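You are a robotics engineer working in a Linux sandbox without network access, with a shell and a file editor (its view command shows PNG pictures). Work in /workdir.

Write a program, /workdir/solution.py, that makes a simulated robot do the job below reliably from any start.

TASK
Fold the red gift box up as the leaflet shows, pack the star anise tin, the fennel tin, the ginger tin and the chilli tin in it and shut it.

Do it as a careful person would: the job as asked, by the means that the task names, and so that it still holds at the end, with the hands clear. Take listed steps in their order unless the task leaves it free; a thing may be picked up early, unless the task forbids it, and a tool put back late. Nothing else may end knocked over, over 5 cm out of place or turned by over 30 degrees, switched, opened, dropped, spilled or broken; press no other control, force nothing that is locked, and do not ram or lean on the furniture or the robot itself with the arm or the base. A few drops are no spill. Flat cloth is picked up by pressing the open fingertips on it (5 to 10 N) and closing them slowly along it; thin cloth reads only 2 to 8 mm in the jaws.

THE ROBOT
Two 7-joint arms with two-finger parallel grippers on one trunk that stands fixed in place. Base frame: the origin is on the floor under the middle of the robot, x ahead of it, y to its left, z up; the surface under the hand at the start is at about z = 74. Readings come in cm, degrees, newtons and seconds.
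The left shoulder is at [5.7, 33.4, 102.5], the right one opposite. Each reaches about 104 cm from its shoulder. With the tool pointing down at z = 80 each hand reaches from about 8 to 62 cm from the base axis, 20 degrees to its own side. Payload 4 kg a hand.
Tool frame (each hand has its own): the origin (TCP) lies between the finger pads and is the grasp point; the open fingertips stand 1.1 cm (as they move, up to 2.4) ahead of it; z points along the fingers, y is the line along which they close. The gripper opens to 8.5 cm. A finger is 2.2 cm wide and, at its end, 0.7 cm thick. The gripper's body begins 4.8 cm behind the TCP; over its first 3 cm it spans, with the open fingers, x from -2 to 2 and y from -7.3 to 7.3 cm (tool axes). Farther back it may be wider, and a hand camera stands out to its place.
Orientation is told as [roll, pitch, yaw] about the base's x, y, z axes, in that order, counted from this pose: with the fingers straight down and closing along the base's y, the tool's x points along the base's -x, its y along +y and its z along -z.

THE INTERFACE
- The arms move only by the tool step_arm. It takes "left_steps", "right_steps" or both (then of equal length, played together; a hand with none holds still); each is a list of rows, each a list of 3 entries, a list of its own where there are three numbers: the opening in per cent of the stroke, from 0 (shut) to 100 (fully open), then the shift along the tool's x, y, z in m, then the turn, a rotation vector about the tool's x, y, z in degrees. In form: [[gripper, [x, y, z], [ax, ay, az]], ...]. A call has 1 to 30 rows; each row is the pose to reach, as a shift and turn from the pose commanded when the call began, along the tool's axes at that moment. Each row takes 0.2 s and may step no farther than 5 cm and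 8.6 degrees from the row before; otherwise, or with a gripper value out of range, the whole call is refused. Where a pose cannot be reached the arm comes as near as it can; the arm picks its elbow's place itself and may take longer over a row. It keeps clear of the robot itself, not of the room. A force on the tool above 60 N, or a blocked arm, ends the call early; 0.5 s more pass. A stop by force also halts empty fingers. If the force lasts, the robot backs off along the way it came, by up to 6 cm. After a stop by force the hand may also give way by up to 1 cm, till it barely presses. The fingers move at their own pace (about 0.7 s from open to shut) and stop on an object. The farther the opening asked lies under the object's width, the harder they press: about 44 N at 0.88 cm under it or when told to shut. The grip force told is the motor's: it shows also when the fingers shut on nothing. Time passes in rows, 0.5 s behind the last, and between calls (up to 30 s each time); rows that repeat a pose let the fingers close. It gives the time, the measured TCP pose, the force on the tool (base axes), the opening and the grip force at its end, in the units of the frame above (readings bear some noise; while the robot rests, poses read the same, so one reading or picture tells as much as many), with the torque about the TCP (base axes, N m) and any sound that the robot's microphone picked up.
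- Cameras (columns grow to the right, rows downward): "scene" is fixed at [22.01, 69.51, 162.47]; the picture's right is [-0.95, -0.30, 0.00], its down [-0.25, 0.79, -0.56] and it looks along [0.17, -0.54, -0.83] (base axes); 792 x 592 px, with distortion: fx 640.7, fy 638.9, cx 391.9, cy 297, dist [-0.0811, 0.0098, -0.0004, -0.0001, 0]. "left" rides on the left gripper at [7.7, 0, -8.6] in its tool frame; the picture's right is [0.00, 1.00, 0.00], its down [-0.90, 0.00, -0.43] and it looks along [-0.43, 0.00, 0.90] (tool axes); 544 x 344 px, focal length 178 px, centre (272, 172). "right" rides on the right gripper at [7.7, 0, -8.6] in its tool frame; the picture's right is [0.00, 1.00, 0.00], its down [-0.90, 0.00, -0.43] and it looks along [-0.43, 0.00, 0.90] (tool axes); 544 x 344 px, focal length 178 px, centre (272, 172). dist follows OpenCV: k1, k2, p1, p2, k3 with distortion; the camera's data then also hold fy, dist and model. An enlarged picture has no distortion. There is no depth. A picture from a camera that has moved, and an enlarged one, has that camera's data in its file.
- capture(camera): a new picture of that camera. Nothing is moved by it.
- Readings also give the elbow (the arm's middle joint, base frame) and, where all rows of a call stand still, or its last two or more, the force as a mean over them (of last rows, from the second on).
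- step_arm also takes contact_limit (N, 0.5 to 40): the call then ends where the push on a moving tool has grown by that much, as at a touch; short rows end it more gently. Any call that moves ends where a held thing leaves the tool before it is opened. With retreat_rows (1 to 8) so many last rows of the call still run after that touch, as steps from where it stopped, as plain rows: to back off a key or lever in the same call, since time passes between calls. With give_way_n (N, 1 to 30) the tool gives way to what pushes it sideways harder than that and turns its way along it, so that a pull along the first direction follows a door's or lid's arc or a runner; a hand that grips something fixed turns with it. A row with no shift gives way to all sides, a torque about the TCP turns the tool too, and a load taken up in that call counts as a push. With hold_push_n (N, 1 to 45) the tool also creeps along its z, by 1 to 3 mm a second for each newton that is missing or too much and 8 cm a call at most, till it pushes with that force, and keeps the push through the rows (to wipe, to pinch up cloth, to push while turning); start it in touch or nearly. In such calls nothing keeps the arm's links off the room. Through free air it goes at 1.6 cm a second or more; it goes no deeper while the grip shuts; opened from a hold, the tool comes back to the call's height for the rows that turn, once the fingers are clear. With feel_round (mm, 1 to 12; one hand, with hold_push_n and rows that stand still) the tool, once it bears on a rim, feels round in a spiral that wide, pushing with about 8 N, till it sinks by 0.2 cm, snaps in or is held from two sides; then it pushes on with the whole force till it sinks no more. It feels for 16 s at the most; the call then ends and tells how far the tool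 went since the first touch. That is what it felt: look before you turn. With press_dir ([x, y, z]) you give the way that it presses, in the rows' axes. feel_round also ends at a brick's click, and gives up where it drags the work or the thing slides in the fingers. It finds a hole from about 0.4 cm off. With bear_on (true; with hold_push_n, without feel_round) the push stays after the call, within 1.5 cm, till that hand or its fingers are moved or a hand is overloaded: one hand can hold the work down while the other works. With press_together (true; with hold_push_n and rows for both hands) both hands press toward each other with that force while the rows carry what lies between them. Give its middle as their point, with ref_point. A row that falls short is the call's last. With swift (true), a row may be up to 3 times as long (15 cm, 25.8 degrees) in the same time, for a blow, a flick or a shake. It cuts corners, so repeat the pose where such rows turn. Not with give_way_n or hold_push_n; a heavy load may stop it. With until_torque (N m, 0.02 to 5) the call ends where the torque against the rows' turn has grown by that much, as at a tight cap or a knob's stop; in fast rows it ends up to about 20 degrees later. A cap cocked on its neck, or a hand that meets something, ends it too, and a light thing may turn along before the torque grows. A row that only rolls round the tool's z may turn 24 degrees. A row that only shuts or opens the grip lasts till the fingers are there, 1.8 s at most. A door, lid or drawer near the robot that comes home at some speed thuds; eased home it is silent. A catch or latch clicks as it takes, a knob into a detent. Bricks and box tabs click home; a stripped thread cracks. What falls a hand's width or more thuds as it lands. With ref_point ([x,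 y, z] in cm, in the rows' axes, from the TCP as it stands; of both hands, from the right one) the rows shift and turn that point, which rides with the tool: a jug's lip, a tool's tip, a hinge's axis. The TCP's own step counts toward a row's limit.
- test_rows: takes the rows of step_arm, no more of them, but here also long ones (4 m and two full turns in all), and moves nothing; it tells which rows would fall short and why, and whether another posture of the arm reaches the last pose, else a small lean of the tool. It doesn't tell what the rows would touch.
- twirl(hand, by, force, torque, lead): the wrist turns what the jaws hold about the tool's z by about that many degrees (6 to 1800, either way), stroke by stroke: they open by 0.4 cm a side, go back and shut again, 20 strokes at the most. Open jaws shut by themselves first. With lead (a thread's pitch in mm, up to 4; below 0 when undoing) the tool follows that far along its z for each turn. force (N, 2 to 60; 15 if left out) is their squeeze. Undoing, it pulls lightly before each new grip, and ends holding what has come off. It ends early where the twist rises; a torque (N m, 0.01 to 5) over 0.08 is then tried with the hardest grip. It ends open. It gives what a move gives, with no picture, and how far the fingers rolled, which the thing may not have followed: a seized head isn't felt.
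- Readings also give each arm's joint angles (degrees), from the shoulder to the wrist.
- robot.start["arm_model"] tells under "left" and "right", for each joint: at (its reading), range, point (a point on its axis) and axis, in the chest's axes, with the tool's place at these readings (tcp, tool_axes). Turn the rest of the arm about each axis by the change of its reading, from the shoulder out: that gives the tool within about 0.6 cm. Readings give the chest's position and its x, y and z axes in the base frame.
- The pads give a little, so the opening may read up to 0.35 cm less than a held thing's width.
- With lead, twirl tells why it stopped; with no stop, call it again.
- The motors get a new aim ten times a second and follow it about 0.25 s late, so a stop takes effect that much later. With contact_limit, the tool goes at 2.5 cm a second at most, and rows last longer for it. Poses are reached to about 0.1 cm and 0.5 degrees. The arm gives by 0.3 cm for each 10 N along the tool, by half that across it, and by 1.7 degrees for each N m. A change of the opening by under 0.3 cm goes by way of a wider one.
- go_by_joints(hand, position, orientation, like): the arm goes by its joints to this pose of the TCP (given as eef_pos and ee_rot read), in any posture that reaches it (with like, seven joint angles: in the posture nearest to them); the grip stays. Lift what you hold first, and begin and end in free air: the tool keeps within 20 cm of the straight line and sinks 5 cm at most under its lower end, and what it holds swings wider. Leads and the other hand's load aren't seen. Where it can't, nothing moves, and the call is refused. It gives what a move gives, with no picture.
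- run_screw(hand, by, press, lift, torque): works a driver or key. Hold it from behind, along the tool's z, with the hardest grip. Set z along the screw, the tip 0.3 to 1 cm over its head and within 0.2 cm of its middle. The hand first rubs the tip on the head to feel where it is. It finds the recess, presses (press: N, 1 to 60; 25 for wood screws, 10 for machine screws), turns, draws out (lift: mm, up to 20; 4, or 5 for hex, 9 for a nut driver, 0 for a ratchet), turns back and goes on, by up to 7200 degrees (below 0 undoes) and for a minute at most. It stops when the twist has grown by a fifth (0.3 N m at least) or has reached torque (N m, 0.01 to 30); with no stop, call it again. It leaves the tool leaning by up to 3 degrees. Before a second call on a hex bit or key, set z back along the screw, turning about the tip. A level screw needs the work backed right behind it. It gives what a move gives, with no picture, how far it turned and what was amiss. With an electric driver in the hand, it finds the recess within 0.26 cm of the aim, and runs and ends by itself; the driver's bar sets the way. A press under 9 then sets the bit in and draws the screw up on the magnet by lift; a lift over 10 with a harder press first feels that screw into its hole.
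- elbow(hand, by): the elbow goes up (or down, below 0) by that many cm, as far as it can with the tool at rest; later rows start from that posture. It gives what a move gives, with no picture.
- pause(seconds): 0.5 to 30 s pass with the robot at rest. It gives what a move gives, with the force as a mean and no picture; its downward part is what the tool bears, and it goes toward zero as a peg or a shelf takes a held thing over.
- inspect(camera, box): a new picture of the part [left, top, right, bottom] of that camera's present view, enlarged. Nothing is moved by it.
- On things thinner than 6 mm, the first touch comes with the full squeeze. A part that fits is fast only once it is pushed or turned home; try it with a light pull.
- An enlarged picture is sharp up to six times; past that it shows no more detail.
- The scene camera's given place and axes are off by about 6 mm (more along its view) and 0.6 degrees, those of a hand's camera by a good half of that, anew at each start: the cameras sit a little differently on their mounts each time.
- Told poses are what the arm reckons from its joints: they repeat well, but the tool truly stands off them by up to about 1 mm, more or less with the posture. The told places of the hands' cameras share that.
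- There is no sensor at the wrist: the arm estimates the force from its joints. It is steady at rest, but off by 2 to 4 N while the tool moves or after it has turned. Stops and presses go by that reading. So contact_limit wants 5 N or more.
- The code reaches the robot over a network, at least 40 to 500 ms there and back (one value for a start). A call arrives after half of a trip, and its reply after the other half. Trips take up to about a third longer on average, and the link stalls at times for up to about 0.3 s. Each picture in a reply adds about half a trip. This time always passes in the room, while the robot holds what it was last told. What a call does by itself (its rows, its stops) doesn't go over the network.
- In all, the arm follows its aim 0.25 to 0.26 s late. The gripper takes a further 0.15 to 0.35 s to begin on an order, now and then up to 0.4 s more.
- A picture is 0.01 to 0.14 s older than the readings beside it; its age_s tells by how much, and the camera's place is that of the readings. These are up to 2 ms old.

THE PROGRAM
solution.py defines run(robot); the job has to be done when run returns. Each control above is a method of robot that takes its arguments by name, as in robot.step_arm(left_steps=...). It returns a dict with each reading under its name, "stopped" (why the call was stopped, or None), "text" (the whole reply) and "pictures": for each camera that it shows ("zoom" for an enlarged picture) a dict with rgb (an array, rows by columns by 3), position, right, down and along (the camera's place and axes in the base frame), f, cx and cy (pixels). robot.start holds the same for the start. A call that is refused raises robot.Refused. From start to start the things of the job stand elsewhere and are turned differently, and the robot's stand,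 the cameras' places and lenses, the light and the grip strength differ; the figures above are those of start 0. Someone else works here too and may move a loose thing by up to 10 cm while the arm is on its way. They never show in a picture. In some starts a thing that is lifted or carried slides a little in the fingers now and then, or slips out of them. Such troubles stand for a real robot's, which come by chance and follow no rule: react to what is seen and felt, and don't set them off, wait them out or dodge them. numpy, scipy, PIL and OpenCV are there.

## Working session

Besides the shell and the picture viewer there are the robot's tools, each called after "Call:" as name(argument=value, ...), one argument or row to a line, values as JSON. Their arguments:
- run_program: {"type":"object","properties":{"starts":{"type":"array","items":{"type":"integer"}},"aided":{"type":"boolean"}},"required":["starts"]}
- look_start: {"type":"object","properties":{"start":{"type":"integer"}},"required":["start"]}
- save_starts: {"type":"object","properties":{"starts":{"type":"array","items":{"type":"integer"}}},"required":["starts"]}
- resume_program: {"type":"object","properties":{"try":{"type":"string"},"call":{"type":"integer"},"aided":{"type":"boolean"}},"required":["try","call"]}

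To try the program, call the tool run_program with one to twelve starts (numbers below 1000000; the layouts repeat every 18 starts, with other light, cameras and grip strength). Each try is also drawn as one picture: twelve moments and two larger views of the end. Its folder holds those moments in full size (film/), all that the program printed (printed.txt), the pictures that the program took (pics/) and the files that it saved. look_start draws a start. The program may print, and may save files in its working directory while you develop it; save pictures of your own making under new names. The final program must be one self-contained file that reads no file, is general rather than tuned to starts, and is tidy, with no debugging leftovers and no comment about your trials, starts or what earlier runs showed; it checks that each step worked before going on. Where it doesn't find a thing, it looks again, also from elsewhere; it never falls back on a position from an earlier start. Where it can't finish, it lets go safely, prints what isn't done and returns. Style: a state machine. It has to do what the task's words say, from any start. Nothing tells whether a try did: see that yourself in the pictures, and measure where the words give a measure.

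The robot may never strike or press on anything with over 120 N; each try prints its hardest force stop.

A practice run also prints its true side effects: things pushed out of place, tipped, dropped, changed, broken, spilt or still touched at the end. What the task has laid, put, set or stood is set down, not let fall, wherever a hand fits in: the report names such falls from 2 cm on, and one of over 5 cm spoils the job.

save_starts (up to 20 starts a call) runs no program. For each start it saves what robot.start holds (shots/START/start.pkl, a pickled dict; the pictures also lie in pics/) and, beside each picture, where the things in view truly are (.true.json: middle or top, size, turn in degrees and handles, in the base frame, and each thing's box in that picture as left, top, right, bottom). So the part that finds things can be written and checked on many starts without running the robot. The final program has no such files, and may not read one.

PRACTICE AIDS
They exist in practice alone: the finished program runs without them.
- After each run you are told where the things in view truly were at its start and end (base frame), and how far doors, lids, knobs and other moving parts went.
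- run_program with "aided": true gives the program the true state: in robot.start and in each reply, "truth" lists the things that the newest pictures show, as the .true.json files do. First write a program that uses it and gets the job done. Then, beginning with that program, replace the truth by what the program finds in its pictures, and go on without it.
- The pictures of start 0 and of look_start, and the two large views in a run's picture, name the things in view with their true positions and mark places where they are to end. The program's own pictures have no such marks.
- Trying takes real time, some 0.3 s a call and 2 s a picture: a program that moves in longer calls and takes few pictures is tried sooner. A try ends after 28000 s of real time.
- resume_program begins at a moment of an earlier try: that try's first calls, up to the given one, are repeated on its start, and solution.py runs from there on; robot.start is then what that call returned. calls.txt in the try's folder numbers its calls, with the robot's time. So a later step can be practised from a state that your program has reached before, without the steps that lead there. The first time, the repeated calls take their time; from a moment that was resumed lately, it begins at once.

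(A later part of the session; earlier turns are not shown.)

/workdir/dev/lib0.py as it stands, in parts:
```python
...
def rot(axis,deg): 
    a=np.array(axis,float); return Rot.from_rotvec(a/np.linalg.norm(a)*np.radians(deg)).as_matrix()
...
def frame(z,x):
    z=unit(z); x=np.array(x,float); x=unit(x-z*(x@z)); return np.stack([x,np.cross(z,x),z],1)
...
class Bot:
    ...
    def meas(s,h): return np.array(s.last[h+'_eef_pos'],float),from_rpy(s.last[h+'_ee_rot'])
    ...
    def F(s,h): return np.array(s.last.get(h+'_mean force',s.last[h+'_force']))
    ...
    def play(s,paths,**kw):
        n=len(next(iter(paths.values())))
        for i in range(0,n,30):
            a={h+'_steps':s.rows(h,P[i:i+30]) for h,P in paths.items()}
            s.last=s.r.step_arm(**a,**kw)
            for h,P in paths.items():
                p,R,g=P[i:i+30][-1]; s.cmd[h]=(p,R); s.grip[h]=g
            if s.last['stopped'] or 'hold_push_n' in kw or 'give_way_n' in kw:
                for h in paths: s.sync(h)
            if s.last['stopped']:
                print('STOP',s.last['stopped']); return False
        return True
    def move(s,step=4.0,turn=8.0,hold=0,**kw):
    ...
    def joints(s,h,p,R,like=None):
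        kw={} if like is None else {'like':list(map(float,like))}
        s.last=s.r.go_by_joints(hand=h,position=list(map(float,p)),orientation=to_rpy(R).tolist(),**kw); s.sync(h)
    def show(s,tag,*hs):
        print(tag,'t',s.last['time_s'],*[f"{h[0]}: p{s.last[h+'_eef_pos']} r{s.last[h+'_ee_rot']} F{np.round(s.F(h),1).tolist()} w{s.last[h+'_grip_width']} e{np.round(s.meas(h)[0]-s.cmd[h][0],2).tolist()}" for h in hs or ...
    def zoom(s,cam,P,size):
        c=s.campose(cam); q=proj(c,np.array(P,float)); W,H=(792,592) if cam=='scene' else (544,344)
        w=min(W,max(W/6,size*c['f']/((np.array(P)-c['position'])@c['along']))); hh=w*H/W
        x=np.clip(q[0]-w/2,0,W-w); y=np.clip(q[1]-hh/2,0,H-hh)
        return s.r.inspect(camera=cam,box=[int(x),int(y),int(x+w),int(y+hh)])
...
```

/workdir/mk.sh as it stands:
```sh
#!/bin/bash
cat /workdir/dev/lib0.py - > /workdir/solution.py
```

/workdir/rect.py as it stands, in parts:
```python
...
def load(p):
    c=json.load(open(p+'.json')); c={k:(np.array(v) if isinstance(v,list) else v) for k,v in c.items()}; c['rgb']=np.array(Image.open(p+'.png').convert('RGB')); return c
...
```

View /tmp/a.png

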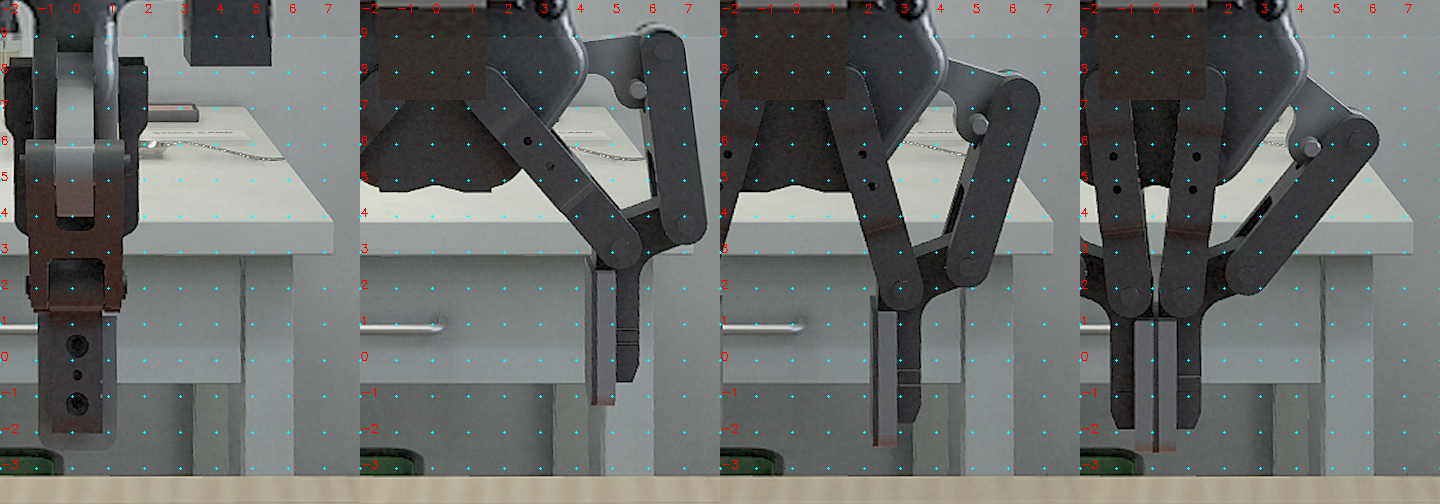

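```bash
cd /workdir; cat >> dev/lib0.py <<'E'
AB={'front wall':'F','back wall':'B','lid':'L','tuck flap':'T','left front ear':'lfe','right front ear':'rfe','left back ear':'lbe','right back ear':'rbe','left outer wall':'lo','left wall top':'lt','left inner wall':'li','right outer wall':'ro','right wall top':'rt','right inner wall':'ri','left lid wing':'lw','right lid wing':'rw'}
def things(r):
    t=r.get('truth',[]); t=t['things'] if isinstance(t,dict) else t
    return {x['name']:x for x in t}
def angs(*rs):
    th={}
    for r in rs: th.update(things(r))
    o=' '.join(f"{a}={th['red gift box '+k]['now']:.0f}" for k,a in AB.items() if 'red gift box '+k in th)
    if 'red gift box' in th: x=th['red gift box']; o+=f" | {x['centre']} {x['yaw']} {x['tilt']}"
    return o
class BoxF:
    def __init__(s,c,yaw): s.c=np.array([c[0],c[1],74.]); s.R=rot([0,0,1],yaw)
    def P(s,*q): return s.c+s.R@np.array(q,float).ravel()
    def D(s,*q): return s.R@np.array(q,float).ravel()
def tipz(g): return np.interp(g,[0,12,25,37,50,62,75,87,100],[2.40,2.42,2.39,2.32,2.2,2.02,1.78,1.48,1.09])
def at(P,R,g,off=(0,0,0)):
    "pose with the point off (from the middle between the fingertips, tool axes) at P"
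    return (np.array(P,float)-R@(np.array(off,float)+[0,0,tipz(g)]),R,g)
E
cat > dev/truebox.py <<'E'
import json,numpy as np
M={'back wall':(0,6.15,0,9.2),'front wall':(0,-6.15,0,-9.2),'lid':(0,12.24,0,18.24),'tuck flap':(0,24.22,0,26.92)}
for n,s in(('left',-1),('right',1)):
    M.update({n+' back ear':(s*10,9.27,s*12.73,9.05),n+' front ear':(s*10,-9.27,s*12.73,-9.05),n+' inner wall':(s*17.1,0,s*20.11,0),n+' lid wing':(s*9.2,18.08,s*11.46,18.35),n+' outer wall':(s*10.32,0,s*13.4,0),n+' wall top':(s*16.43,0,s*16.77,0)})
def truebox(s):
    th={}
    for c in ['scene','right','left']:
        for x in json.load(open(f'/workdir/shots/{s}/pics/000_{c}.true.json'))['things']: th[x['name']]=x
    A=[(0,0)];B=[th['red gift box']['centre'][:2]]
    for k,m in M.items():
        if 'red gift box '+k in th: x=th['red gift box '+k]; A+=[m[:2],m[2:]]; B+=[x['pivot'][:2],x['centre'][:2]]
    A=np.array(A)@[1,1j];B=np.array(B)@[1,1j]; r=np.sum((B-B.mean())*np.conj(A-A.mean())); r/=abs(r); t=B.mean()-r*A.mean()
    return round(float(t.real),2),round(float(t.imag),2),round(float(np.degrees(np.angle(r))),2)
if __name__=='__main__':
    print({s:truebox(s) for s in range(18)})
E
python3 dev/truebox.py
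./mk.sh <<'E'
def run(robot):
    b=Bot(robot); X=BoxF([44.1,18.1],-76)
    def look(tag):
        print(tag,'   last:',angs(b.last)); print('    new:',angs(b.zoom('scene',X.P(0,0,3),50)))
    RL=X.R@frame([0.5,-0.3,-1],[-1,0,0])
    def RR(a): return X.R@rot([1,0,0],a)@frame([0,0,-1],[0,-1,0])
    b.move(left=at(X.P(-8,3,10),RL,0),right=at(X.P(7,-13,10),RR(0),0)); b.show('a')
    b.move(left=at(X.P(-8,3,1),RL,0),right=at(X.P(7,-13,0.6),RR(0),0),step=2); b.show('a')
    b.move(left=(None,),hold=5,hold_push_n=20,bear_on=True,press_dir=(RL.T@[0,0,-1]).tolist()); print(b.last['text'][-400:]); b.show('pressed')
    b.move(right=at(X.P(7,-12.8,0.04),RR(0),0,(-1.1,0,0)),step=.3,hold=2); b.show('down')
    look('0')
    b.move(right=at(X.P(7,-11.5,0.04),RR(0),0,(-1.1,0,0)),step=.06,contact_limit=5); b.show('touch')
    v=(X.R.T@(b.meas('right')[0]-X.c))[1]+1.1; print('edge',v)
    L=-6.15-v-0.06
    def arc(t,L=L): t=np.radians(t); return X.P(7,-6.15-L*np.cos(t),0.04+L*np.sin(t))
    for t0,t1 in((0,1),(0,15),(15,30),(30,45)):
        b.move(right=[at(arc(t),RR(t*.3),0,(-1.1,0,0)) for t in np.linspace(t0,t1,6)],hold=2); b.show(t1,'right'); look(t1)
    for t0,t1 in((45,60),(45,90),(45,120),(45,150)):
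        b.move(right=[at(arc(t,5),RR(15),0,(-1.1,0,0)) for t in np.linspace(t0,t1,10)],hold=2); b.show(t1,'right'); look(t1)
        b.move(right=[at(arc(t,5),RR(15),0,(-1.1,0,0)) for t in np.linspace(t1,20,10)],hold=2); b.show(t1,'right'); look('back')
    b.last=robot.pause(seconds=20); look('later')
E
```

```text
{0: (38.5, 24.1, -105.25), 1: (44.47, 18.29, -58.52), 2: (33.52, 16.27, -81.83), 3: (47.72, 26.7, 34.97), 4: (43.64, 14.59, -123.84), 5: (45.95, 31.63, -83.19), 6: (31.16, 26.68, -90.51), 7: (35.89, 22.27, -87.8), 8: (49.87, 16.74, 26.81), 9: (34.97, 14.94, -88.58), 10: (43.72, 15.58, 17.72), 11: (41.92, 4.03, -44.61), 12: (50.06, 19.11, 13.01), 13: (39.12, 8.72, -105.96), 14: (34.89, 22.22, -101.84), 15: (44.11, 18.07, -75.65), 16: (35.99, 17.19, -112.1), 17: (37.38, 14.25, -113.69)}
```

Call:
run_program(
  starts=[15],
  aided=true,
)

```text
start 15: the program ran to its end; ended at 73 s after 32 calls; force stops 0; side effects: none; picture: runs/005_start15/film.png
truly, at the start (base frame, cm): red gift box middle [44.1, 18.1, 74.1], turned -76.0 degrees; star anise tin middle [44.7, -22.9, 76.0], turned -9.0 degrees; red gift box inside top [44.5, 18.2, 74.3], turned -76.0 degrees; fennel tin middle [37.4, -25.7, 76.0], turned 16.0 degrees; ginger tin middle [47.5, -30.2, 76.0], turned 41.0 degrees; chilli tin middle [40.2, -33.0, 76.0], turned 66.0 degrees; red gift box right outer wall middle [47.4, 5.1, 74.1], turned to 0.0 degrees (shut 90.0, open 0.0); red gift box right wall top middle [48.3, 1.8, 74.1], turned to 0.0 degrees (shut 90.0, open 0.0); red gift box right front ear middle [38.5, 3.5, 74.1], turned to -0.0 degrees (shut 90.0, open 0.0); red gift box right inner wall middle [49.1, -1.4, 74.1], turned to 0.0 degrees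 (shut 90.0, open 0.0); red gift box right back ear middle [56.0, 8.0, 74.1], turned to 0.0 degrees (shut 90.0, open 0.0); spice tray middle [42.4, -28.0, 74.6], turned 21.0 degrees; red gift box front wall middle [35.2, 15.8, 74.1], turned to 0.0 degrees (shut 90.0, open 0.0); red gift box back wall middle [53.0, 20.4, 74.1], turned to -0.0 degrees (shut 90.0, open 0.0); red gift box right lid wing middle [64.7, 11.5, 74.1], turned to 0.0 degrees (shut 90.0, open 0.0); red t-shirt middle [73.8, -38.2, 78.8], its own corners (two of the hem, then the upper outer ends) [[83.2, -37.4, 74.7], [72.8, -40.1, 74.6], [81.9, -25.3, 75.6], [80.7, -44.2, 74.5]], the middle of its top edge [62.8, -35.0, 74.9], 12% lying open
truly, at the end (base frame, cm): red gift box middle [44.1, 18.1, 74.1], turned -76.0 degrees; star anise tin middle [44.7, -22.9, 76.0], turned -9.0 degrees; red gift box inside top [44.5, 18.2, 74.3], turned -76.0 degrees; fennel tin middle [37.4, -25.7, 76.0], turned 16.0 degrees; ginger tin middle [47.5, -30.2, 76.0], turned 41.0 degrees; chilli tin middle [40.2, -33.0, 76.0], turned 66.0 degrees; red gift box right front ear middle [38.5, 3.5, 74.1], turned to -0.0 degrees (shut 90.0, open 0.0); red gift box left outer wall middle [40.8, 31.0, 74.1], turned to 0.0 degrees (shut 90.0, open 0.0); red gift box front wall middle [35.2, 15.8, 74.1], turned to 0.0 degrees (shut 90.0, open 0.0); red gift box left back ear middle [49.7, 32.7, 74.1], turned to 0.0 degrees (shut 90.0, open 0.0); red gift box left wall top middle [39.9, 34.3, 74.1], turned to 0.0 degrees (shut 90.0, open 0.0); red gift box back wall middle [53.0, 20.4, 74.1], turned to -0.0 degrees (shut 90.0, open 0.0); red gift box left inner wall middle [39.1, 37.6, 74.1], turned to 0.0 degrees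 (shut 90.0, open 0.0); red gift box left front ear middle [32.2, 28.2, 74.1], turned to -0.0 degrees (shut 90.0, open 0.0); red gift box right outer wall middle [47.4, 5.1, 74.1], turned to 0.0 degrees (shut 90.0, open 0.0); red gift box left lid wing middle [59.0, 33.7, 74.1], turned to 0.0 degrees (shut 90.0, open 0.0)
truly, parts that move: red gift box right outer wall turns from 90 (shut) to 0 (open) degrees: 0 at the start, 0 to 0 on the way, 0 at the end; red gift box right wall top turns from 90 (shut) to 0 (open) degrees: 0 at the start, 0 to 0 on the way, 0 at the end; red gift box right front ear turns from 90 (shut) to 0 (open) degrees: -0 at the start, -0 to -0 on the way, -0 at the end; red gift box right inner wall turns from 90 (shut) to 0 (open) degrees: 0 at the start, 0 to 0 on the way, 0 at the end; red gift box right back ear turns from 90 (shut) to 0 (open) degrees: 0 at the start, 0 to 0 on the way, 0 at the end; red gift box front wall turns from 90 (shut) to 0 (open) degrees: 0 at the start, 0 to 0 on the way, 0 at the end; red gift box back wall turns from 90 (shut) to 0 (open) degrees: -0 at the start, -0 to -0 on the way, -0 at the end; red gift box right lid wing turns from 90 (shut) to 0 (open) degrees: 0 at the start, 0 to 0 on the way, 0 at the end
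76, 8.81, 87.91] r[0.0, -15.1, 13.9] F[-2.0, -0.8, -1.5] w0.0 e[-0.01, 0.0, 7.51] []
60    last: F=0 B=-0 lfe=-0 rfe=-0 lbe=0 lo=0 lt=0 li=0 ro=0 lw=0 | [44.1, 18.1, 74.1] -76.0 0
    new: F=0 B=-0 lfe=-0 rfe=-0 lbe=0 lo=0 lt=0 li=0 ro=0 lw=0 | [44.1, 18.1, 74.1] -76.0 0
60 t 31.1 r: p[33.62, 8.29, 85.26] r[0.0, -15.1, 13.9] F[0.0, -1.0, -0.1] w0.0 e[-0.01, 0.01, 7.48] []
back    last: F=0 B=-0 lfe=-0 rfe=-0 lbe=0 lo=0 lt=0 li=0 ro=0 lw=0 | [44.1, 18.1, 74.1] -76.0 0
    new: F=0 B=-0 lfe=-0 rfe=-0 lbe=0 lo=0 lt=0 li=0 ro=0 lw=0 | [44.1, 18.1, 74.1] -76.0 0
90 t 34.6 r: p[38.21, 9.38, 88.57] r[0.0, -15.1, 13.9] F[-1.4, -0.9, 0.1] w0.0 e[0.02, -0.03, 7.5] []
90    last: F=0 B=-0 lfe=-0 rfe=-0 lbe=0 lo=0 lt=0 li=0 ro=0 rt=0 | [44.1, 18.1, 74.1] -76.0 0
    new: F=0 B=-0 lfe=-0 rfe=-0 lbe=0 lo=0 lt=0 li=0 ro=0 rt=0 | [44.1, 18.1, 74.1] -76.0 0
90 t 38.0 r: p[33.68, 8.3, 85.28] r[0.0, -15.1, 13.9] F[-1.0, -2.1, 1.8] w0.0 e[0.05, 0.02, 7.5] []
back    last: F=0 B=-0 lfe=-0 rfe=-0 lbe=0 lo=0 lt=0 li=0 ro=0 lw=0 | [44.1, 18.1, 74.1] -76.0 0
    new: F=0 B=-0 lfe=-0 rfe=-0 lbe=0 lo=0 lt=0 li=0 ro=0 lw=0 | [44.1, 18.1, 74.1] -76.0 0
120 t 41.5 r: p[40.63, 9.99, 87.87] r[0.0, -15.1, 13.9] F[-0.7, -2.8, 0.6] w0.0 e[0.01, -0.03, 7.47] []
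120    last: F=0 B=-0 lfe=-0 rfe=-0 lbe=0 lo=0 lt=0 li=0 ro=0 rt=0 | [44.1, 18.1, 74.1] -76.0 0
    new: F=0 B=-0 lfe=-0 rfe=-0 lbe=0 lo=0 lt=0 li=0 ro=0 rt=0 | [44.1, 18.1, 74.1] -76.0 0
120 t 45.0 r: p[33.63, 8.25, 85.22] r[0.0, -15.1, 13.9] F[-2.1, 0.7, 1.5] w0.0 e[-0.0, -0.03, 7.44] []
back    last: F=0 B=-0 lfe=-0 rfe=-0 lbe=0 lo=0 lt=0 li=0 ro=0 rt=0 | [44.1, 18.1, 74.1] -76.0 0
    new: F=0 B=-0 lfe=-0 rfe=-0 lbe=0 lo=0 lt=0 li=0 ro=0 rt=0 | [44.1, 18.1, 74.1] -76.0 0
150 t 48.4 r: p[42.43, 10.47, 86.05] r[0.0, -15.1, 13.9] F[-0.8, -2.4, 0.4] w0.0 e[0.04, 0.01, 7.48] []
150    last: F=0 B=-0 lfe=-0 rfe=-0 lbe=0 lo=0 lt=0 li=0 ro=0 rt=0 | [44.1, 18.1, 74.1] -76.0 0
    new: F=0 B=-0 lfe=-0 rfe=-0 lbe=0 lo=0 lt=0 li=0 ro=0 rt=0 | [44.1, 18.1, 74.1] -76.0 0
150 t 51.9 r: p[33.64, 8.25, 85.29] r[0.0, -15.1, 13.9] F[1.5, -0.8, 0.7] w0.0 e[0.01, -0.03, 7.51] []
back    last: F=0 B=-0 lfe=-0 rfe=-0 lbe=0 lo=0 lt=0 li=0 ro=0 lw=0 | [44.1, 18.1, 74.1] -76.0 0
    new: F=0 B=-0 lfe=-0 rfe=-0 lbe=0 lo=0 lt=0 li=0 ro=0 lw=0 | [44.1, 18.1, 74.1] -76.0 0
later    last: F=0 B=-0 lfe=-0 rfe=-0 lbe=0 lo=0 lt=0 li=0 ro=0 lw=0 | [44.1, 18.1, 74.1] -76.0 0
    new: F=0 B=-0 lfe=-0 rfe=-0 lbe=0 lo=0 lt=0 li=0 ro=0 lw=0 | [44.1, 18.1, 74.1] -76.0 0
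```

```bash
cd /workdir; head -24 runs/005_start15/printed.txt | cut -c1-400
```

```text
a t 3.9 l: p[45.45, 26.5, 87.28] r[-18.0, -22.4, -63.2] F[-1.5, -0.3, -0.9] w0.0 e[0.02, -1.24, 1.21] r: p[33.21, 8.24, 86.39] r[-0.2, 0.0, 14.1] F[0.1, 2.8, 0.2] w0.0 e[0.03, 0.08, -0.01] []
a t 4.8 l: p[45.34, 26.33, 86.44] r[-18.0, -22.2, -63.4] F[-1.0, -1.1, -0.4] w0.0 e[-0.09, -1.41, 9.37] r: p[33.15, 8.15, 84.48] r[0.0, 0.1, 14.1] F[-0.2, 1.3, 0.9] w0.0 e[-0.03, -0.01, 7.48] []
[-0.4, 1.2, 0.2]
right_mean force: [-0.52, 1.26, 0.32]
right_ft_torque: [-0.26, -0.01, 0.01]
right_grip_width: 0.0
right_grip_force: 26.4
right_joint angles: [96.1, 59.1, 76.9, 95.1, -59.4, 76.2, -174.4]
right_elbow: [3.21, 3.3, 123.49]
left joints allow a turn about the tool's z of: [0.0, -360.0]
chest position: [0.01, -0.01, 102.49]
chest axes: [[1.0, 0.0, 0.0], [0.0, 1.0, 0.0], [0.0, 0.0, 1.0]]
pressed t 5.9 l: p[45.11, 26.33, 85.52] r[-17.9, -22.2, -62.9] F[-0.3, -1.5, -0.2] w0.0 e[0.0, 0.0, 0.0] r: p[33.14, 8.17, 84.53] r[0.0, 0.0, 14.1] F[-0.5, 1.3, 0.3] w0.0 e[-0.04, 0.01, 7.53] []
down t 7.8 l: p[45.12, 26.32, 85.54] r[-17.9, -22.2, -62.9] F[-0.6, -1.3, -0.8] w0.0 e[0.01, -0.01, 0.02] r: p[32.26, 7.9, 83.95] r[0.0, 0.0, 14.1] F[1.6, 2.6, -0.4] w0.0 e[-0.05, -0.05, 7.51] []
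0    last: F=0 B=-0 lfe=-0 rfe=-0 lbe=0 lo=0 lt=0 li=0 ro=0 lw=0 | [44.1, 18.1, 74.1] -76.0 0
    new: F=0 B=-0 lfe=-0 rfe=-0 lbe=0 lo=0 lt=0 li=0 ro=0 lw=0 | [44.1, 18.1, 74.1] -76.0 0
touch t 13.2 l: p[45.12, 26.32, 85.54] r[-17.9, -22.2, -62.9] F[-0.7, -1.2, -1.0] w0.0 e[0.01, -0.01, 0.02] r: p[33.6, 8.21, 83.95] r[0.0, 0.0, 14.1] F[-1.8, -1.8, 0.9] w0.0 e[0.03, -0.05, 7.51] []
edge -11.480712673378676
1 t 15.5 r: p[33.64, 8.27, 84.01] r[0.0, 0.0, 14.1] F[0.1, -0.9, -0.5] w0.0 e[0.01, -0.01, 7.48] []
1    last: F=0 B=-0 lfe=-0 rfe=-0 lbe=0 lo=0 lt=0 li=0 ro=0 rt=0 | [44.1, 18.1, 74.1] -76.0 0
    new: F=0 B=-0 lfe=-0 rfe=-0 lbe=0 lo=0 lt=0 li=0 ro=0 rt=0 | [44.1, 18.1, 74.1] -76.0 0
15 t 19.0 r: p[33.65, 8.21, 85.24] r[-0.1, -4.7, 13.9] F[0.8, -0.3, 0.3] w0.0 e[0.01, -0.07, 7.53] []
15    last: F=0 B=-0 lfe=-0 rfe=-0 lbe=0 lo=0 lt=0 li=0 ro=0 rt=0 | [44.1, 18.1, 74.1] -76.0 0
    new: F=0 B=-0 lfe=-0 rfe=-0 lbe=0 lo=0 lt=0 li=0 ro=0 rt=0 | [44.1, 18.1, 74.1] -76.0 0
```

View /workdir/runs/005_start15/film.png

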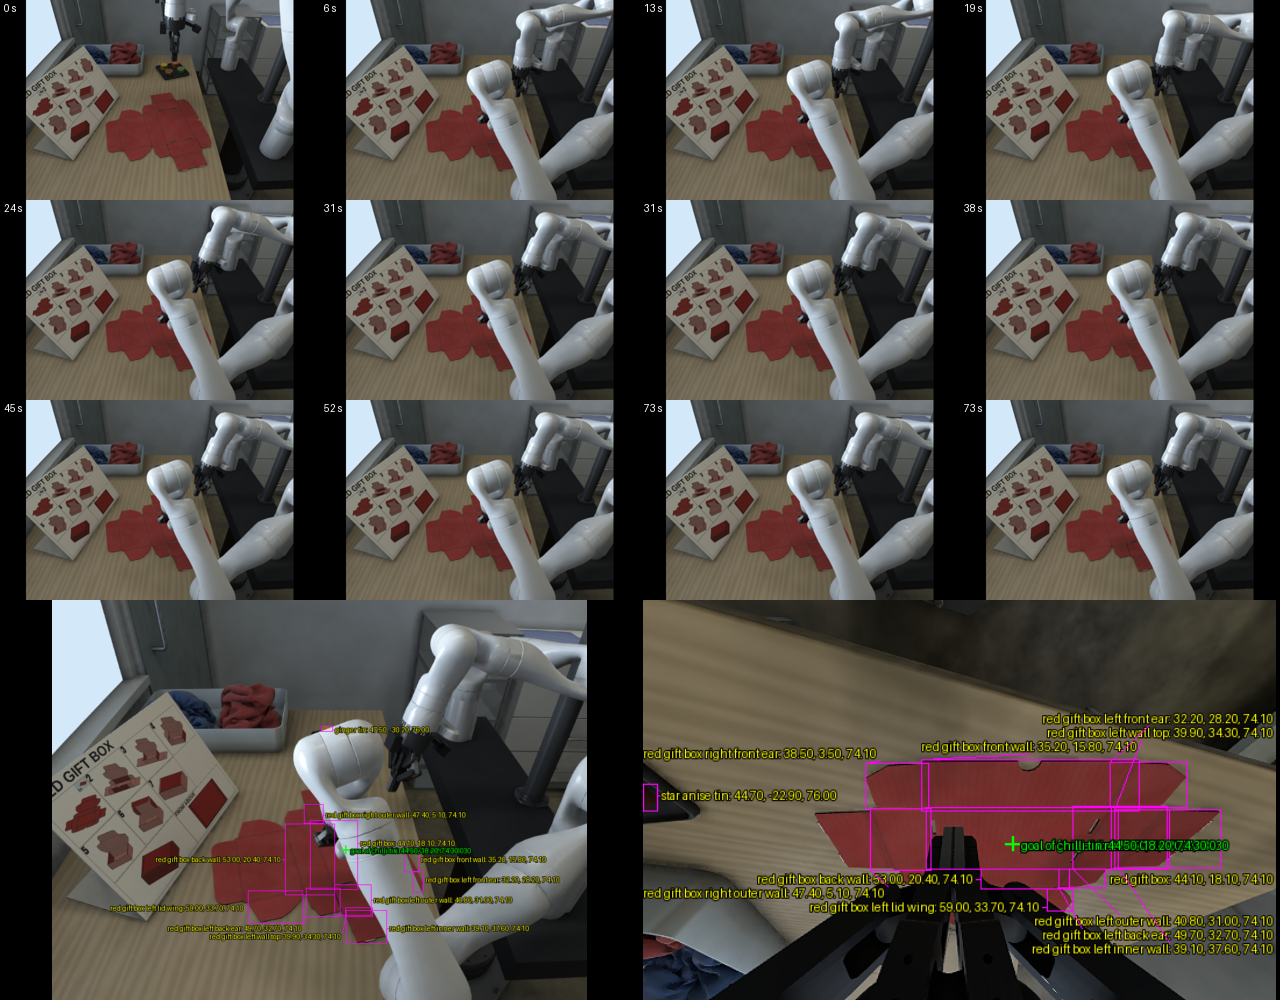

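```bash
cd /workdir; python3 - <<'E'
s=open('dev/lib0.py').read()
s=s.replace("""            if s.last['stopped'] or 'hold""","""            ex=[l for l in s.last['text'].split('\\n') if not l.startswith(('left_','right_','time_s','chest')) and 'joints allow' not in l and l!=s.last['stopped']]
            if ex: print('NOTE',ex)
            if s.last['stopped'] or 'hold""")
s=s.replace("print('STOP',s.last['stopped'])","print('STOP',s.last['stopped'][:90])")
s=s.replace(""",[l for l in s.last['text'].split('\\n') if 'sound' in l or 'hear' in l])""",")")
open('dev/lib0.py','w').write(s)
E
./mk.sh <<'E'
def run(robot):
    b=Bot(robot); X=BoxF([44.11,18.07],-75.65)
    def look(tag):
        print(tag,angs(b.zoom('scene',X.P(0,0,3),50)))
    RL=X.R@frame([0.5,-0.1,-1],[0,1,0])
    def RR(a): return X.R@rot([1,0,0],a)@frame([0,0,-1],[0,-1,0])
    b.joints('left',*at(X.P(-8,3,10),RL,0)[:2])
    b.move(left=at(X.P(-8,3,10),RL,0),right=at(X.P(7,-13,10),RR(0),0)); b.show('a')
    b.move(left=at(X.P(-8,3,1),RL,0),right=at(X.P(7,-13,0.6),RR(0),0),step=2); b.show('a')
    b.move(left=(None,),hold=5,hold_push_n=20,bear_on=True,press_dir=(RL.T@[0,0,-1]).tolist()); b.show('pressed')
    b.move(right=at(X.P(7,-12.8,0.04),RR(0),0,(-1.1,0,0)),step=.3,hold=2); b.show('down')
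    look('0')
    b.move(right=at(X.P(7,-11.5,0.04),RR(0),0,(-1.1,0,0)),step=.06,contact_limit=5); b.show('touch')
    v=(X.R.T@(b.meas('right')[0]-X.c))[1]+1.1; print('edge',v)
    L=-6.15-v-0.06
    def arc(t,L=L): t=np.radians(t); return X.P(7,-6.15-L*np.cos(t),0.04+L*np.sin(t))
    for t0,t1 in((0,1),(0,15),(15,30),(30,45)):
        b.move(right=[at(arc(t),RR(t*.3),0,(-1.1,0,0)) for t in np.linspace(t0,t1,6)],hold=2); print(t1,b.F('right'),angs(b.last))
    for t0,t1 in((45,60),(45,90),(45,120),(45,150)):
        b.move(right=[at(arc(t,5),RR(15),0,(-1.1,0,0)) for t in np.linspace(t0,t1,10)],hold=2); print(t1,b.F('right'),angs(b.last)); look(t1)
        b.move(right=[at(arc(t,5),RR(15),0,(-1.1,0,0)) for t in np.linspace(t1,20,10)],hold=2); print('back',b.F('right'),angs(b.last))
    b.last=robot.pause(seconds=20); look('later')
E
```

```text
(no output)
```

Call:
run_program(
  starts=[15],
  aided=true,
)

```text
start 15: the program ran to its end; ended at 78 s after 25 calls; force stops 0; side effects: gift box is still touched; picture: runs/006_start15/film.png
truly, at the start (base frame, cm): red gift box middle [44.1, 18.1, 74.1], turned -76.0 degrees; star anise tin middle [44.7, -22.9, 76.0], turned -9.0 degrees; red gift box inside top [44.5, 18.2, 74.3], turned -76.0 degrees; fennel tin middle [37.4, -25.7, 76.0], turned 16.0 degrees; ginger tin middle [47.5, -30.2, 76.0], turned 41.0 degrees; chilli tin middle [40.2, -33.0, 76.0], turned 66.0 degrees; red gift box right outer wall middle [47.4, 5.1, 74.1], turned to 0.0 degrees (shut 90.0, open 0.0); red gift box right wall top middle [48.3, 1.8, 74.1], turned to 0.0 degrees (shut 90.0, open 0.0); red gift box right front ear middle [38.5, 3.5, 74.1], turned to -0.0 degrees (shut 90.0, open 0.0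); red gift box right inner wall middle [49.1, -1.4, 74.1], turned to 0.0 degrees (shut 90.0, open 0.0); red gift box right back ear middle [56.0, 8.0, 74.1], turned to 0.0 degrees (shut 90.0, open 0.0); spice tray middle [42.4, -28.0, 74.6], turned 21.0 degrees; red gift box front wall middle [35.2, 15.8, 74.1], turned to 0.0 degrees (shut 90.0, open 0.0); red gift box back wall middle [53.0, 20.4, 74.1], turned to -0.0 degrees (shut 90.0, open 0.0); red gift box right lid wing middle [64.7, 11.5, 74.1], turned to 0.0 degrees (shut 90.0, open 0.0); red t-shirt middle [73.8, -38.2, 78.8], its own corners (two of the hem, then the upper outer ends) [[83.2, -37.4, 74.7], [72.8, -40.1, 74.6], [81.9, -25.3, 75.6], [80.7, -44.2, 74.5]], the middle of its top edge [62.8, -35.0, 74.9], 12% lying open
truly, at the end (base frame, cm): red gift box middle [44.4, 18.0, 74.1], turned -74.0 degrees; star anise tin middle [44.7, -22.9, 76.0], turned -9.0 degrees; red gift box inside top [44.8, 18.1, 74.3], turned -74.0 degrees; fennel tin middle [37.4, -25.7, 76.0], turned 16.0 degrees; ginger tin middle [47.5, -30.2, 76.0], turned 41.0 degrees; chilli tin middle [40.2, -33.0, 76.0], turned 66.0 degrees; red gift box left outer wall middle [40.8, 30.9, 74.2], turned to 0.0 degrees (shut 90.0, open 0.0); red gift box left back ear middle [49.7, 32.7, 74.2], turned to 0.0 degrees (shut 90.0, open 0.0); red gift box right front ear middle [39.1, 3.3, 74.2], turned to 0.0 degrees (shut 90.0, open 0.0); red gift box front wall middle [35.6, 15.5, 74.2], turned to 0.3 degrees (shut 90.0, open 0.0); red gift box left wall top middle [39.9, 34.2, 74.2], turned to -0.0 degrees (shut 90.0, open 0.0); red gift box back wall middle [53.3, 20.5, 74.1], turned to 0.0 degrees (shut 90.0, open 0.0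); red gift box left inner wall middle [39.0, 37.4, 74.2], turned to -0.0 degrees (shut 90.0, open 0.0); red gift box left front ear middle [32.3, 27.8, 74.2], turned to 0.0 degrees (shut 90.0, open 0.0); red gift box right outer wall middle [48.1, 5.1, 74.2], turned to -0.0 degrees (shut 90.0, open 0.0); red gift box left lid wing middle [59.0, 34.0, 74.1], turned to 0.0 degrees (shut 90.0, open 0.0)
truly, parts that move: red gift box right outer wall turns from 90 (shut) to 0 (open) degrees: 0 at the start, 0 to 0 on the way, -0 at the end; red gift box right wall top turns from 90 (shut) to 0 (open) degrees: 0 at the start, 0 to 0 on the way, -0 at the end; red gift box right front ear turns from 90 (shut) to 0 (open) degrees: -0 at the start, -0 to -0 on the way, 0 at the end; red gift box right inner wall turns from 90 (shut) to 0 (open) degrees: 0 at the start, 0 to 0 on the way, 0 at the end; red gift box right back ear turns from 90 (shut) to 0 (open) degrees: 0 at the start, 0 to 0 on the way, 0 at the end; red gift box front wall turns from 90 (shut) to 0 (open) degrees: 0 at the start, 0 to 0.3 on the way, 0.3 at the end; red gift box back wall turns from 90 (shut) to 0 (open) degrees: -0 at the start, -0 to -0 on the way, 0 at the end; red gift box right lid wing turns from 90 (shut) to 0 (open) degrees: 0 at the start, 0 to 0 on the way, 0 at the end
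 -0.06, -0.12]
pressed t 13.1 l: p[44.95, 27.6, 76.52] r[26.9, -4.2, -167.9] F[-1.2, -0.9, 14.5] w0.0 e[0.0, 0.0, 0.0] r: p[33.24, 8.03, 76.96] r[0.0, -0.1, 14.3] F[0.7, 1.6, 0.4] w0.0 e[-0.01, -0.04, -0.04]
down t 15.0 l: p[44.96, 27.6, 76.53] r[26.8, -4.2, -167.9] F[-1.9, -0.8, 19.3] w0.0 e[0.01, 0.0, 0.01] r: p[32.4, 7.82, 76.42] r[0.0, -0.1, 14.3] F[-0.3, 1.3, 1.0] w0.0 e[0.02, -0.02, -0.02]
0 F=-0 B=0 lfe=0 rfe=-0 lbe=0 lo=0 lt=-0 li=-0 ro=0 lw=0 | [44.1, 18.1, 74.1] -76.0 0
STOP stopped in row 22 (right hand): the force on the tool changed by as much as was asked; the
touch t 20.4 l: p[45.04, 27.62, 76.52] r[26.9, -4.0, -167.8] F[-0.6, -0.7, 20.3] w0.0 e[0.09, 0.02, 0.0] r: p[33.35, 7.95, 76.47] r[-0.2, 0.2, 14.3] F[-0.5, -0.1, 1.0] w0.0 e[0.0, 0.0, 0.0]
edge -11.832472799592544
1 [ 0.25 -2.8   0.83] F=-0 B=0 lfe=0 rfe=0 lbe=0 lo=0 lt=-0 li=-0 ro=0 lw=0 | [44.4, 18.0, 74.1] -74.0 0
15 [ 0.05  0.08 -0.76] F=0 B=0 lfe=0 rfe=0 lbe=0 lo=0 lt=-0 li=-0 ro=0 lw=0 | [44.4, 18.0, 74.1] -74.0 0
30 [-0.98  0.18 -1.02] F=0 B=0 lfe=0 rfe=0 lbe=0 lo=0 lt=-0 li=-0 ro=0 lw=0 | [44.4, 18.0, 74.1] -74.0 0
45 [-1.59  0.31 -0.35] F=0 B=0 lfe=0 rfe=0 lbe=0 lo=0 lt=-0 li=-0 ro=0 lw=0 | [44.4, 18.0, 74.1] -74.0 0
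60 [-1.17 -0.95 -1.03] F=0 B=0 lfe=0 rfe=0 lbe=0 lo=0 lt=-0 li=-0 ro=0 lw=0 | [44.4, 18.0, 74.1] -74.0 0
60 F=0 B=0 lfe=0 rfe=0 lbe=0 lo=0 lt=-0 li=-0 ro=0 lw=0 | [44.4, 18.0, 74.1] -74.0 0
back [-0.5  -0.34  0.18] F=0 B=0 lfe=0 rfe=0 lbe=0 lo=0 lt=-0 li=-0 ro=0 lw=0 | [44.4, 18.0, 74.1] -74.0 0
90 [-0.64 -0.15  0.07] F=0 B=0 lfe=0 rfe=0 lbe=0 lo=0 lt=-0 li=-0 ro=0 rt=-0 | [44.4, 18.0, 74.1] -74.0 0
90 F=0 B=0 lfe=0 rfe=0 lbe=0 lo=0 lt=-0 li=-0 ro=0 rt=-0 | [44.4, 18.0, 74.1] -74.0 0
back [0.83 1.17 1.67] F=0 B=0 lfe=0 rfe=0 lbe=0 lo=0 lt=-0 li=-0 ro=0 lw=0 | [44.4, 18.0, 74.1] -74.0 0
120 [-1.02 -1.24  0.47] F=0 B=0 lfe=0 rfe=0 lbe=0 lo=0 lt=-0 li=-0 ro=0 rt=-0 | [44.4, 18.0, 74.1] -74.0 0
120 F=0 B=0 lfe=0 rfe=0 lbe=0 lo=0 lt=-0 li=-0 ro=0 rt=-0 | [44.4, 18.0, 74.1] -74.0 0
back [-0.4  -0.11  0.4 ] F=0 B=0 lfe=0 rfe=0 lbe=0 lo=0 lt=-0 li=-0 ro=0 lw=0 | [44.4, 18.0, 74.1] -74.0 0
150 [-0.29  0.02 -0.2 ] F=0 B=0 lfe=0 rfe=0 lbe=0 lo=0 lt=-0 li=-0 ro=0 rt=-0 | [44.4, 18.0, 74.1] -74.0 0
150 F=0 B=0 lfe=0 rfe=0 lbe=0 lo=0 lt=-0 li=-0 ro=0 rt=-0 | [44.4, 18.0, 74.1] -74.0 0
back [-0.16 -1.65  1.22] F=0 B=0 lfe=0 rfe=0 lbe=0 lo=0 lt=-0 li=-0 ro=0 lw=0 | [44.4, 18.0, 74.1] -74.0 0
later F=0 B=0 lfe=0 rfe=0 lbe=0 lo=0 lt=-0 li=-0 ro=-0 lw=0 | [44.4, 18.0, 74.1] -74.0 0
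```

```bash
cd /workdir; ./mk.sh <<'E'
def run(robot):
    b=Bot(robot); X=BoxF([44.11,18.07],-75.65)
    def look(tag):
        print(tag,angs(b.zoom('right',X.P(3,-8,3),25)))
    RL=X.R@frame([0.6,-0.5,-1],[0,1,0])
    def RR(a): return X.R@rot([1,0,0],a)@frame([0,0,-1],[0,-1,0])
    b.joints('left',*at(X.P(3,4.5,10),RL,0)[:2])
    b.move(left=at(X.P(3,4.5,10),RL,0),right=at(X.P(3,-13,10),RR(0),0))
    b.move(left=at(X.P(3,4.5,1.5),RL,0),right=at(X.P(3,-14,0.6),RR(0),0),step=2)
    b.move(left=(None,),hold=5,hold_push_n=25,bear_on=True,press_dir=(RL.T@[0,0,-1]).tolist())
    b.move(right=at(X.P(3,-12.8,0.02),RR(0),0,(-1.1,0,0)),step=.3,hold=2); b.show('down')
    for v in (-12.3,-12.2,-12.1,-12.0):
        b.move(right=at(X.P(3,v,0.02),RR(0),0,(-1.1,0,0)),hold=3); print(v,b.F('right'),b.F('left'),(X.R.T@(b.meas('right')[0]-X.c)).round(2)+[0,1.1,-2.4])
    look('0')
    L=-6.15-v
    def arc(t,L=L): t=np.radians(t); return X.P(3,-6.15-L*np.cos(t),0.02+L*np.sin(t))
    for t0,t1 in((0,5),(5,15),(15,30),(30,45)):
        b.move(right=[at(arc(t),RR(t*.3),0,(-1.1,0,0)) for t in np.linspace(t0,t1,6)],hold=2); print(t1,b.F('right'),b.F('left'),angs(b.last)[:12])
    for t0,t1 in((45,60),(20,90),(20,120),(20,150)):
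        b.move(right=[at(arc(t,5),RR(15),0,(-1.1,0,0)) for t in np.linspace(t0,t1,10)],hold=2); print(t1,b.F('right'),b.F('left')); look(t1)
        b.move(right=[at(arc(t,5),RR(15),0,(-1.1,0,0)) for t in np.linspace(t1,20,10)],hold=2); print('back',b.F('right'),angs(b.last)[:12])
    b.last=robot.pause(seconds=20); look('later')
E
```

```text
(no output)
```

Call:
run_program(
  starts=[15],
  aided=true,
)

```text
start 15: the program ran to its end; ended at 79 s after 28 calls; force stops 0; side effects: gift box is still touched; picture: runs/007_start15/film.png
truly, at the start (base frame, cm): red gift box middle [44.1, 18.1, 74.1], turned -76.0 degrees; star anise tin middle [44.7, -22.9, 76.0], turned -9.0 degrees; red gift box inside top [44.5, 18.2, 74.3], turned -76.0 degrees; fennel tin middle [37.4, -25.7, 76.0], turned 16.0 degrees; ginger tin middle [47.5, -30.2, 76.0], turned 41.0 degrees; chilli tin middle [40.2, -33.0, 76.0], turned 66.0 degrees; red gift box right outer wall middle [47.4, 5.1, 74.1], turned to 0.0 degrees (shut 90.0, open 0.0); red gift box right wall top middle [48.3, 1.8, 74.1], turned to 0.0 degrees (shut 90.0, open 0.0); red gift box right front ear middle [38.5, 3.5, 74.1], turned to -0.0 degrees (shut 90.0, open 0.0); red gift box right inner wall middle [49.1, -1.4, 74.1], turned to 0.0 degrees (shut 90.0, open 0.0); red gift box right back ear middle [56.0, 8.0, 74.1], turned to 0.0 degrees (shut 90.0, open 0.0); spice tray middle [42.4, -28.0, 74.6], turned 21.0 degrees; red gift box front wall middle [35.2, 15.8, 74.1], turned to 0.0 degrees (shut 90.0, open 0.0); red gift box back wall middle [53.0, 20.4, 74.1], turned to -0.0 degrees (shut 90.0, open 0.0); red gift box right lid wing middle [64.7, 11.5, 74.1],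 turned to 0.0 degrees (shut 90.0, open 0.0); red t-shirt middle [73.8, -38.2, 78.8], its own corners (two of the hem, then the upper outer ends) [[83.2, -37.4, 74.7], [72.8, -40.1, 74.6], [81.9, -25.3, 75.6], [80.7, -44.2, 74.5]], the middle of its top edge [62.8, -35.0, 74.9], 12% lying open
truly, at the end (base frame, cm): red gift box middle [44.3, 18.0, 74.1], turned -75.0 degrees; star anise tin middle [44.7, -22.9, 76.0], turned -9.0 degrees; red gift box inside top [44.7, 18.1, 74.3], turned -75.0 degrees; fennel tin middle [37.4, -25.7, 76.0], turned 16.0 degrees; ginger tin middle [47.5, -30.2, 76.0], turned 41.0 degrees; chilli tin middle [40.2, -33.0, 76.0], turned 66.0 degrees; red gift box back wall middle [53.2, 20.3, 74.2], turned to 0.1 degrees (shut 90.0, open 0.0); red gift box front wall middle [35.4, 15.7, 74.2], turned to 1.0 degrees (shut 90.0, open 0.0); red gift box right front ear middle [38.7, 3.4, 74.2], turned to -0.0 degrees (shut 90.0, open 0.0); red gift box right back ear middle [56.3, 7.9, 74.2], turned to 0.0 degrees (shut 90.0, open 0.0); red gift box right outer wall middle [47.6, 5.0, 74.2], turned to 0.1 degrees (shut 90.0, open 0.0); red gift box lid middle [61.9, 22.6, 74.2], turned to -0.1 degrees (shut 90.0, open 0.0); red gift box left back ear middle [49.9, 32.6, 74.2], turned to 0.0 degrees (shut 90.0, open 0.0); red gift box right wall top middle [48.5, 1.7, 74.2], turned to -0.0 degrees (shut 90.0, open 0.0); red gift box right lid wing middle [64.9, 11.5, 74.2], turned to -0.0 degrees (shut 90.0, open 0.0); red gift box left front ear middle [32.3, 28.1, 74.2], turned to -0.0 degrees (shut 90.0, open 0.0)
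truly, parts that move: red gift box right outer wall turns from 90 (shut) to 0 (open) degrees: 0 at the start, 0 to 0.1 on the way, 0.1 at the end; red gift box right wall top turns from 90 (shut) to 0 (open) degrees: 0 at the start, 0 to 0 on the way, -0 at the end; red gift box right front ear turns from 90 (shut) to 0 (open) degrees: -0 at the start, -0 to -0 on the way, -0 at the end; red gift box right inner wall turns from 90 (shut) to 0 (open) degrees: 0 at the start, 0 to 0 on the way, 0 at the end; red gift box right back ear turns from 90 (shut) to 0 (open) degrees: 0 at the start, 0 to 0 on the way, 0 at the end; red gift box front wall turns from 90 (shut) to 0 (open) degrees: 0 at the start, 0 to 2.1 on the way, 1 at the end; red gift box back wall turns from 90 (shut) to 0 (open) degrees: -0 at the start, -0 to 0.6 on the way, 0.1 at the end; red gift box right lid wing turns from 90 (shut) to 0 (open) degrees: 0 at the start, 0 to 0 on the way, -0 at the end
down t 15.8 l: p[49.87, 17.59, 76.56] r[33.8, -19.5, -178.8] F[-5.1, 0.2, 25.5] w0.0 e[0.01, 0.0, 0.0] r: p[31.33, 11.66, 76.4] r[0.0, 0.1, 14.3] F[3.0, 1.4, 0.4] w0.0 e[-0.06, -0.06, -0.02]
-12.3 [ 0.14  0.89 -0.19] [-5.02  0.21 25.49] [  3.03 -12.32   0.03]
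-12.2 [ 0.59  1.36 -0.05] [-4.97  0.2  25.49] [  3.04 -12.27   0.05]
-12.1 [-0.91  1.61  0.14] [-4.79  0.22 25.38] [  2.97 -12.19  -0.03]
-12.0 [-3.68  0.61  0.55] [-4.63  0.18 25.24] [  2.98 -12.17  -0.03]
0 F=-0 B=0 L=-0 lfe=-0 rfe=0 lbe=0 rbe=0 ro=0 rt=-0 rw=0 | [44.2, 18.0, 74.1] -76.0 0
5 [-2.32  0.28 -1.34] [-3.76 -0.07 25.11] F=2 B=1 L=-0
15 [-0.14  2.07 -0.31] [-3.730e+00 -2.000e-02  2.487e+01] F=1 B=0 L=-0
30 [0.18 1.28 0.52] [-3.71  0.04 24.88] F=1 B=0 L=-0
45 [-1.99  0.08 -1.07] [-3.54  0.08 24.88] F=1 B=0 L=-0
60 [ 0.63  1.84 -0.65] [-3.56 -0.12 24.79]
60 F=1 B=0 L=-0 rfe=-0 lbe=0 rbe=0 lo=0 ro=0 rt=-0 rw=0 | [44.2, 18.0, 74.2] -76.0 0
back [-0.6   0.46  0.3 ] F=1 B=0 L=-0
90 [-1.32  1.   -0.45] [-3.41 -0.27 24.66]
90 F=1 B=0 L=-0 rfe=-0 lbe=0 rbe=0 lo=0 ro=0 rt=-0 rw=0 | [44.2, 18.0, 74.1] -76.0 0
back [1.66 0.94 0.38] F=1 B=0 L=-0
120 [-1.1   1.11  1.06] [-3.38 -0.58 24.51]
120 F=1 B=0 L=-0 rfe=-0 lbe=0 rbe=0 lo=0 ro=0 rt=-0 rw=-0 | [44.3, 18.0, 74.1] -76.0 0
back [1.27 0.75 1.2 ] F=1 B=0 L=-0
150 [0.81 1.5  1.39] [-3.11 -0.73 24.34]
150 F=1 B=0 L=-0 rfe=-0 lbe=0 rbe=0 lo=0 ro=0 rt=-0 rw=-0 | [44.3, 18.0, 74.1] -76.0 0
back [2.36 1.09 0.26] F=1 B=0 L=-0
later F=1 B=0 L=-0 lfe=-0 rfe=-0 lbe=0 rbe=0 ro=0 rt=-0 rw=-0 | [44.3, 18.0, 74.1] -75.0 0
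```

```bash
cd /workdir; ./mk.sh <<'E'
def run(robot):
    b=Bot(robot); X=BoxF([44.11,18.07],-75.65); np.set_printoptions(precision=2,suppress=True)
    def look(tag):
        print(tag,angs(b.zoom('right',X.P(3,-8,3),25)))
    RL=X.R@frame([0.5,-0.8,-1],[0,1,0])
    def RR(a): return X.R@rot([1,0,0],a)@frame([0,0,-1],[0,-1,0])
    def tip(): p,R=b.meas('right'); return X.R.T@(p+R@[-1.1,0,2.4]-X.c)
    b.joints('left',*at(X.P(3,1,10),RL,0)[:2])
    b.move(left=at(X.P(3,1,10),RL,0),right=at(X.P(3,-13,10),RR(0),0))
    b.move(left=at(X.P(3,1,1.5),RL,0),right=at(X.P(3,-14,0.6),RR(0),0),step=2)
    b.move(left=(None,),hold=5,hold_push_n=35,bear_on=True,press_dir=(RL.T@[0,0,-1]).tolist())
    b.move(right=at(X.P(3,-12.8,0.02),RR(0),0,(-1.1,0,0)),step=.3,hold=2); b.show('down')
    for v in (-12.2,-12.0,-11.9,-11.8):
        b.move(right=at(X.P(3,v,0.03),RR(0),0,(-1.1,0,0)),hold=2); print(v,b.F('right'),b.F('left'),tip())
    look('0')
    def arc(t,L=None):
        L=L or 5.65-t*.006; t=np.radians(t); return X.P(3,-6.15-L*np.cos(t),0.02+L*np.sin(t))
    for t0,t1 in((0,3),(3,6),(6,15),(15,30),(30,45)):
        b.move(right=[at(arc(t),RR(min(t,25)),0,(-1.1,0,0)) for t in np.linspace(t0,t1,6)],hold=2); print(t1,b.F('right'),b.F('left'),tip(),angs(b.last)[:12])
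    for t0,t1 in((45,50),(20,75),(20,100),(20,125),(20,150)):
        b.move(right=[at(arc(t,5),RR(25),0,(-1.1,0,0)) for t in np.linspace(t0,t1,10)],hold=2); print(t1,b.F('right'),b.F('left')); look(t1)
        b.move(right=[at(arc(t,5),RR(25),0,(-1.1,0,0)) for t in np.linspace(t1,20,10)],hold=2); print('back',b.F('right'),angs(b.last)[:12])
    b.last=robot.pause(seconds=20); look('later')
E
```

```text
(no output)
```

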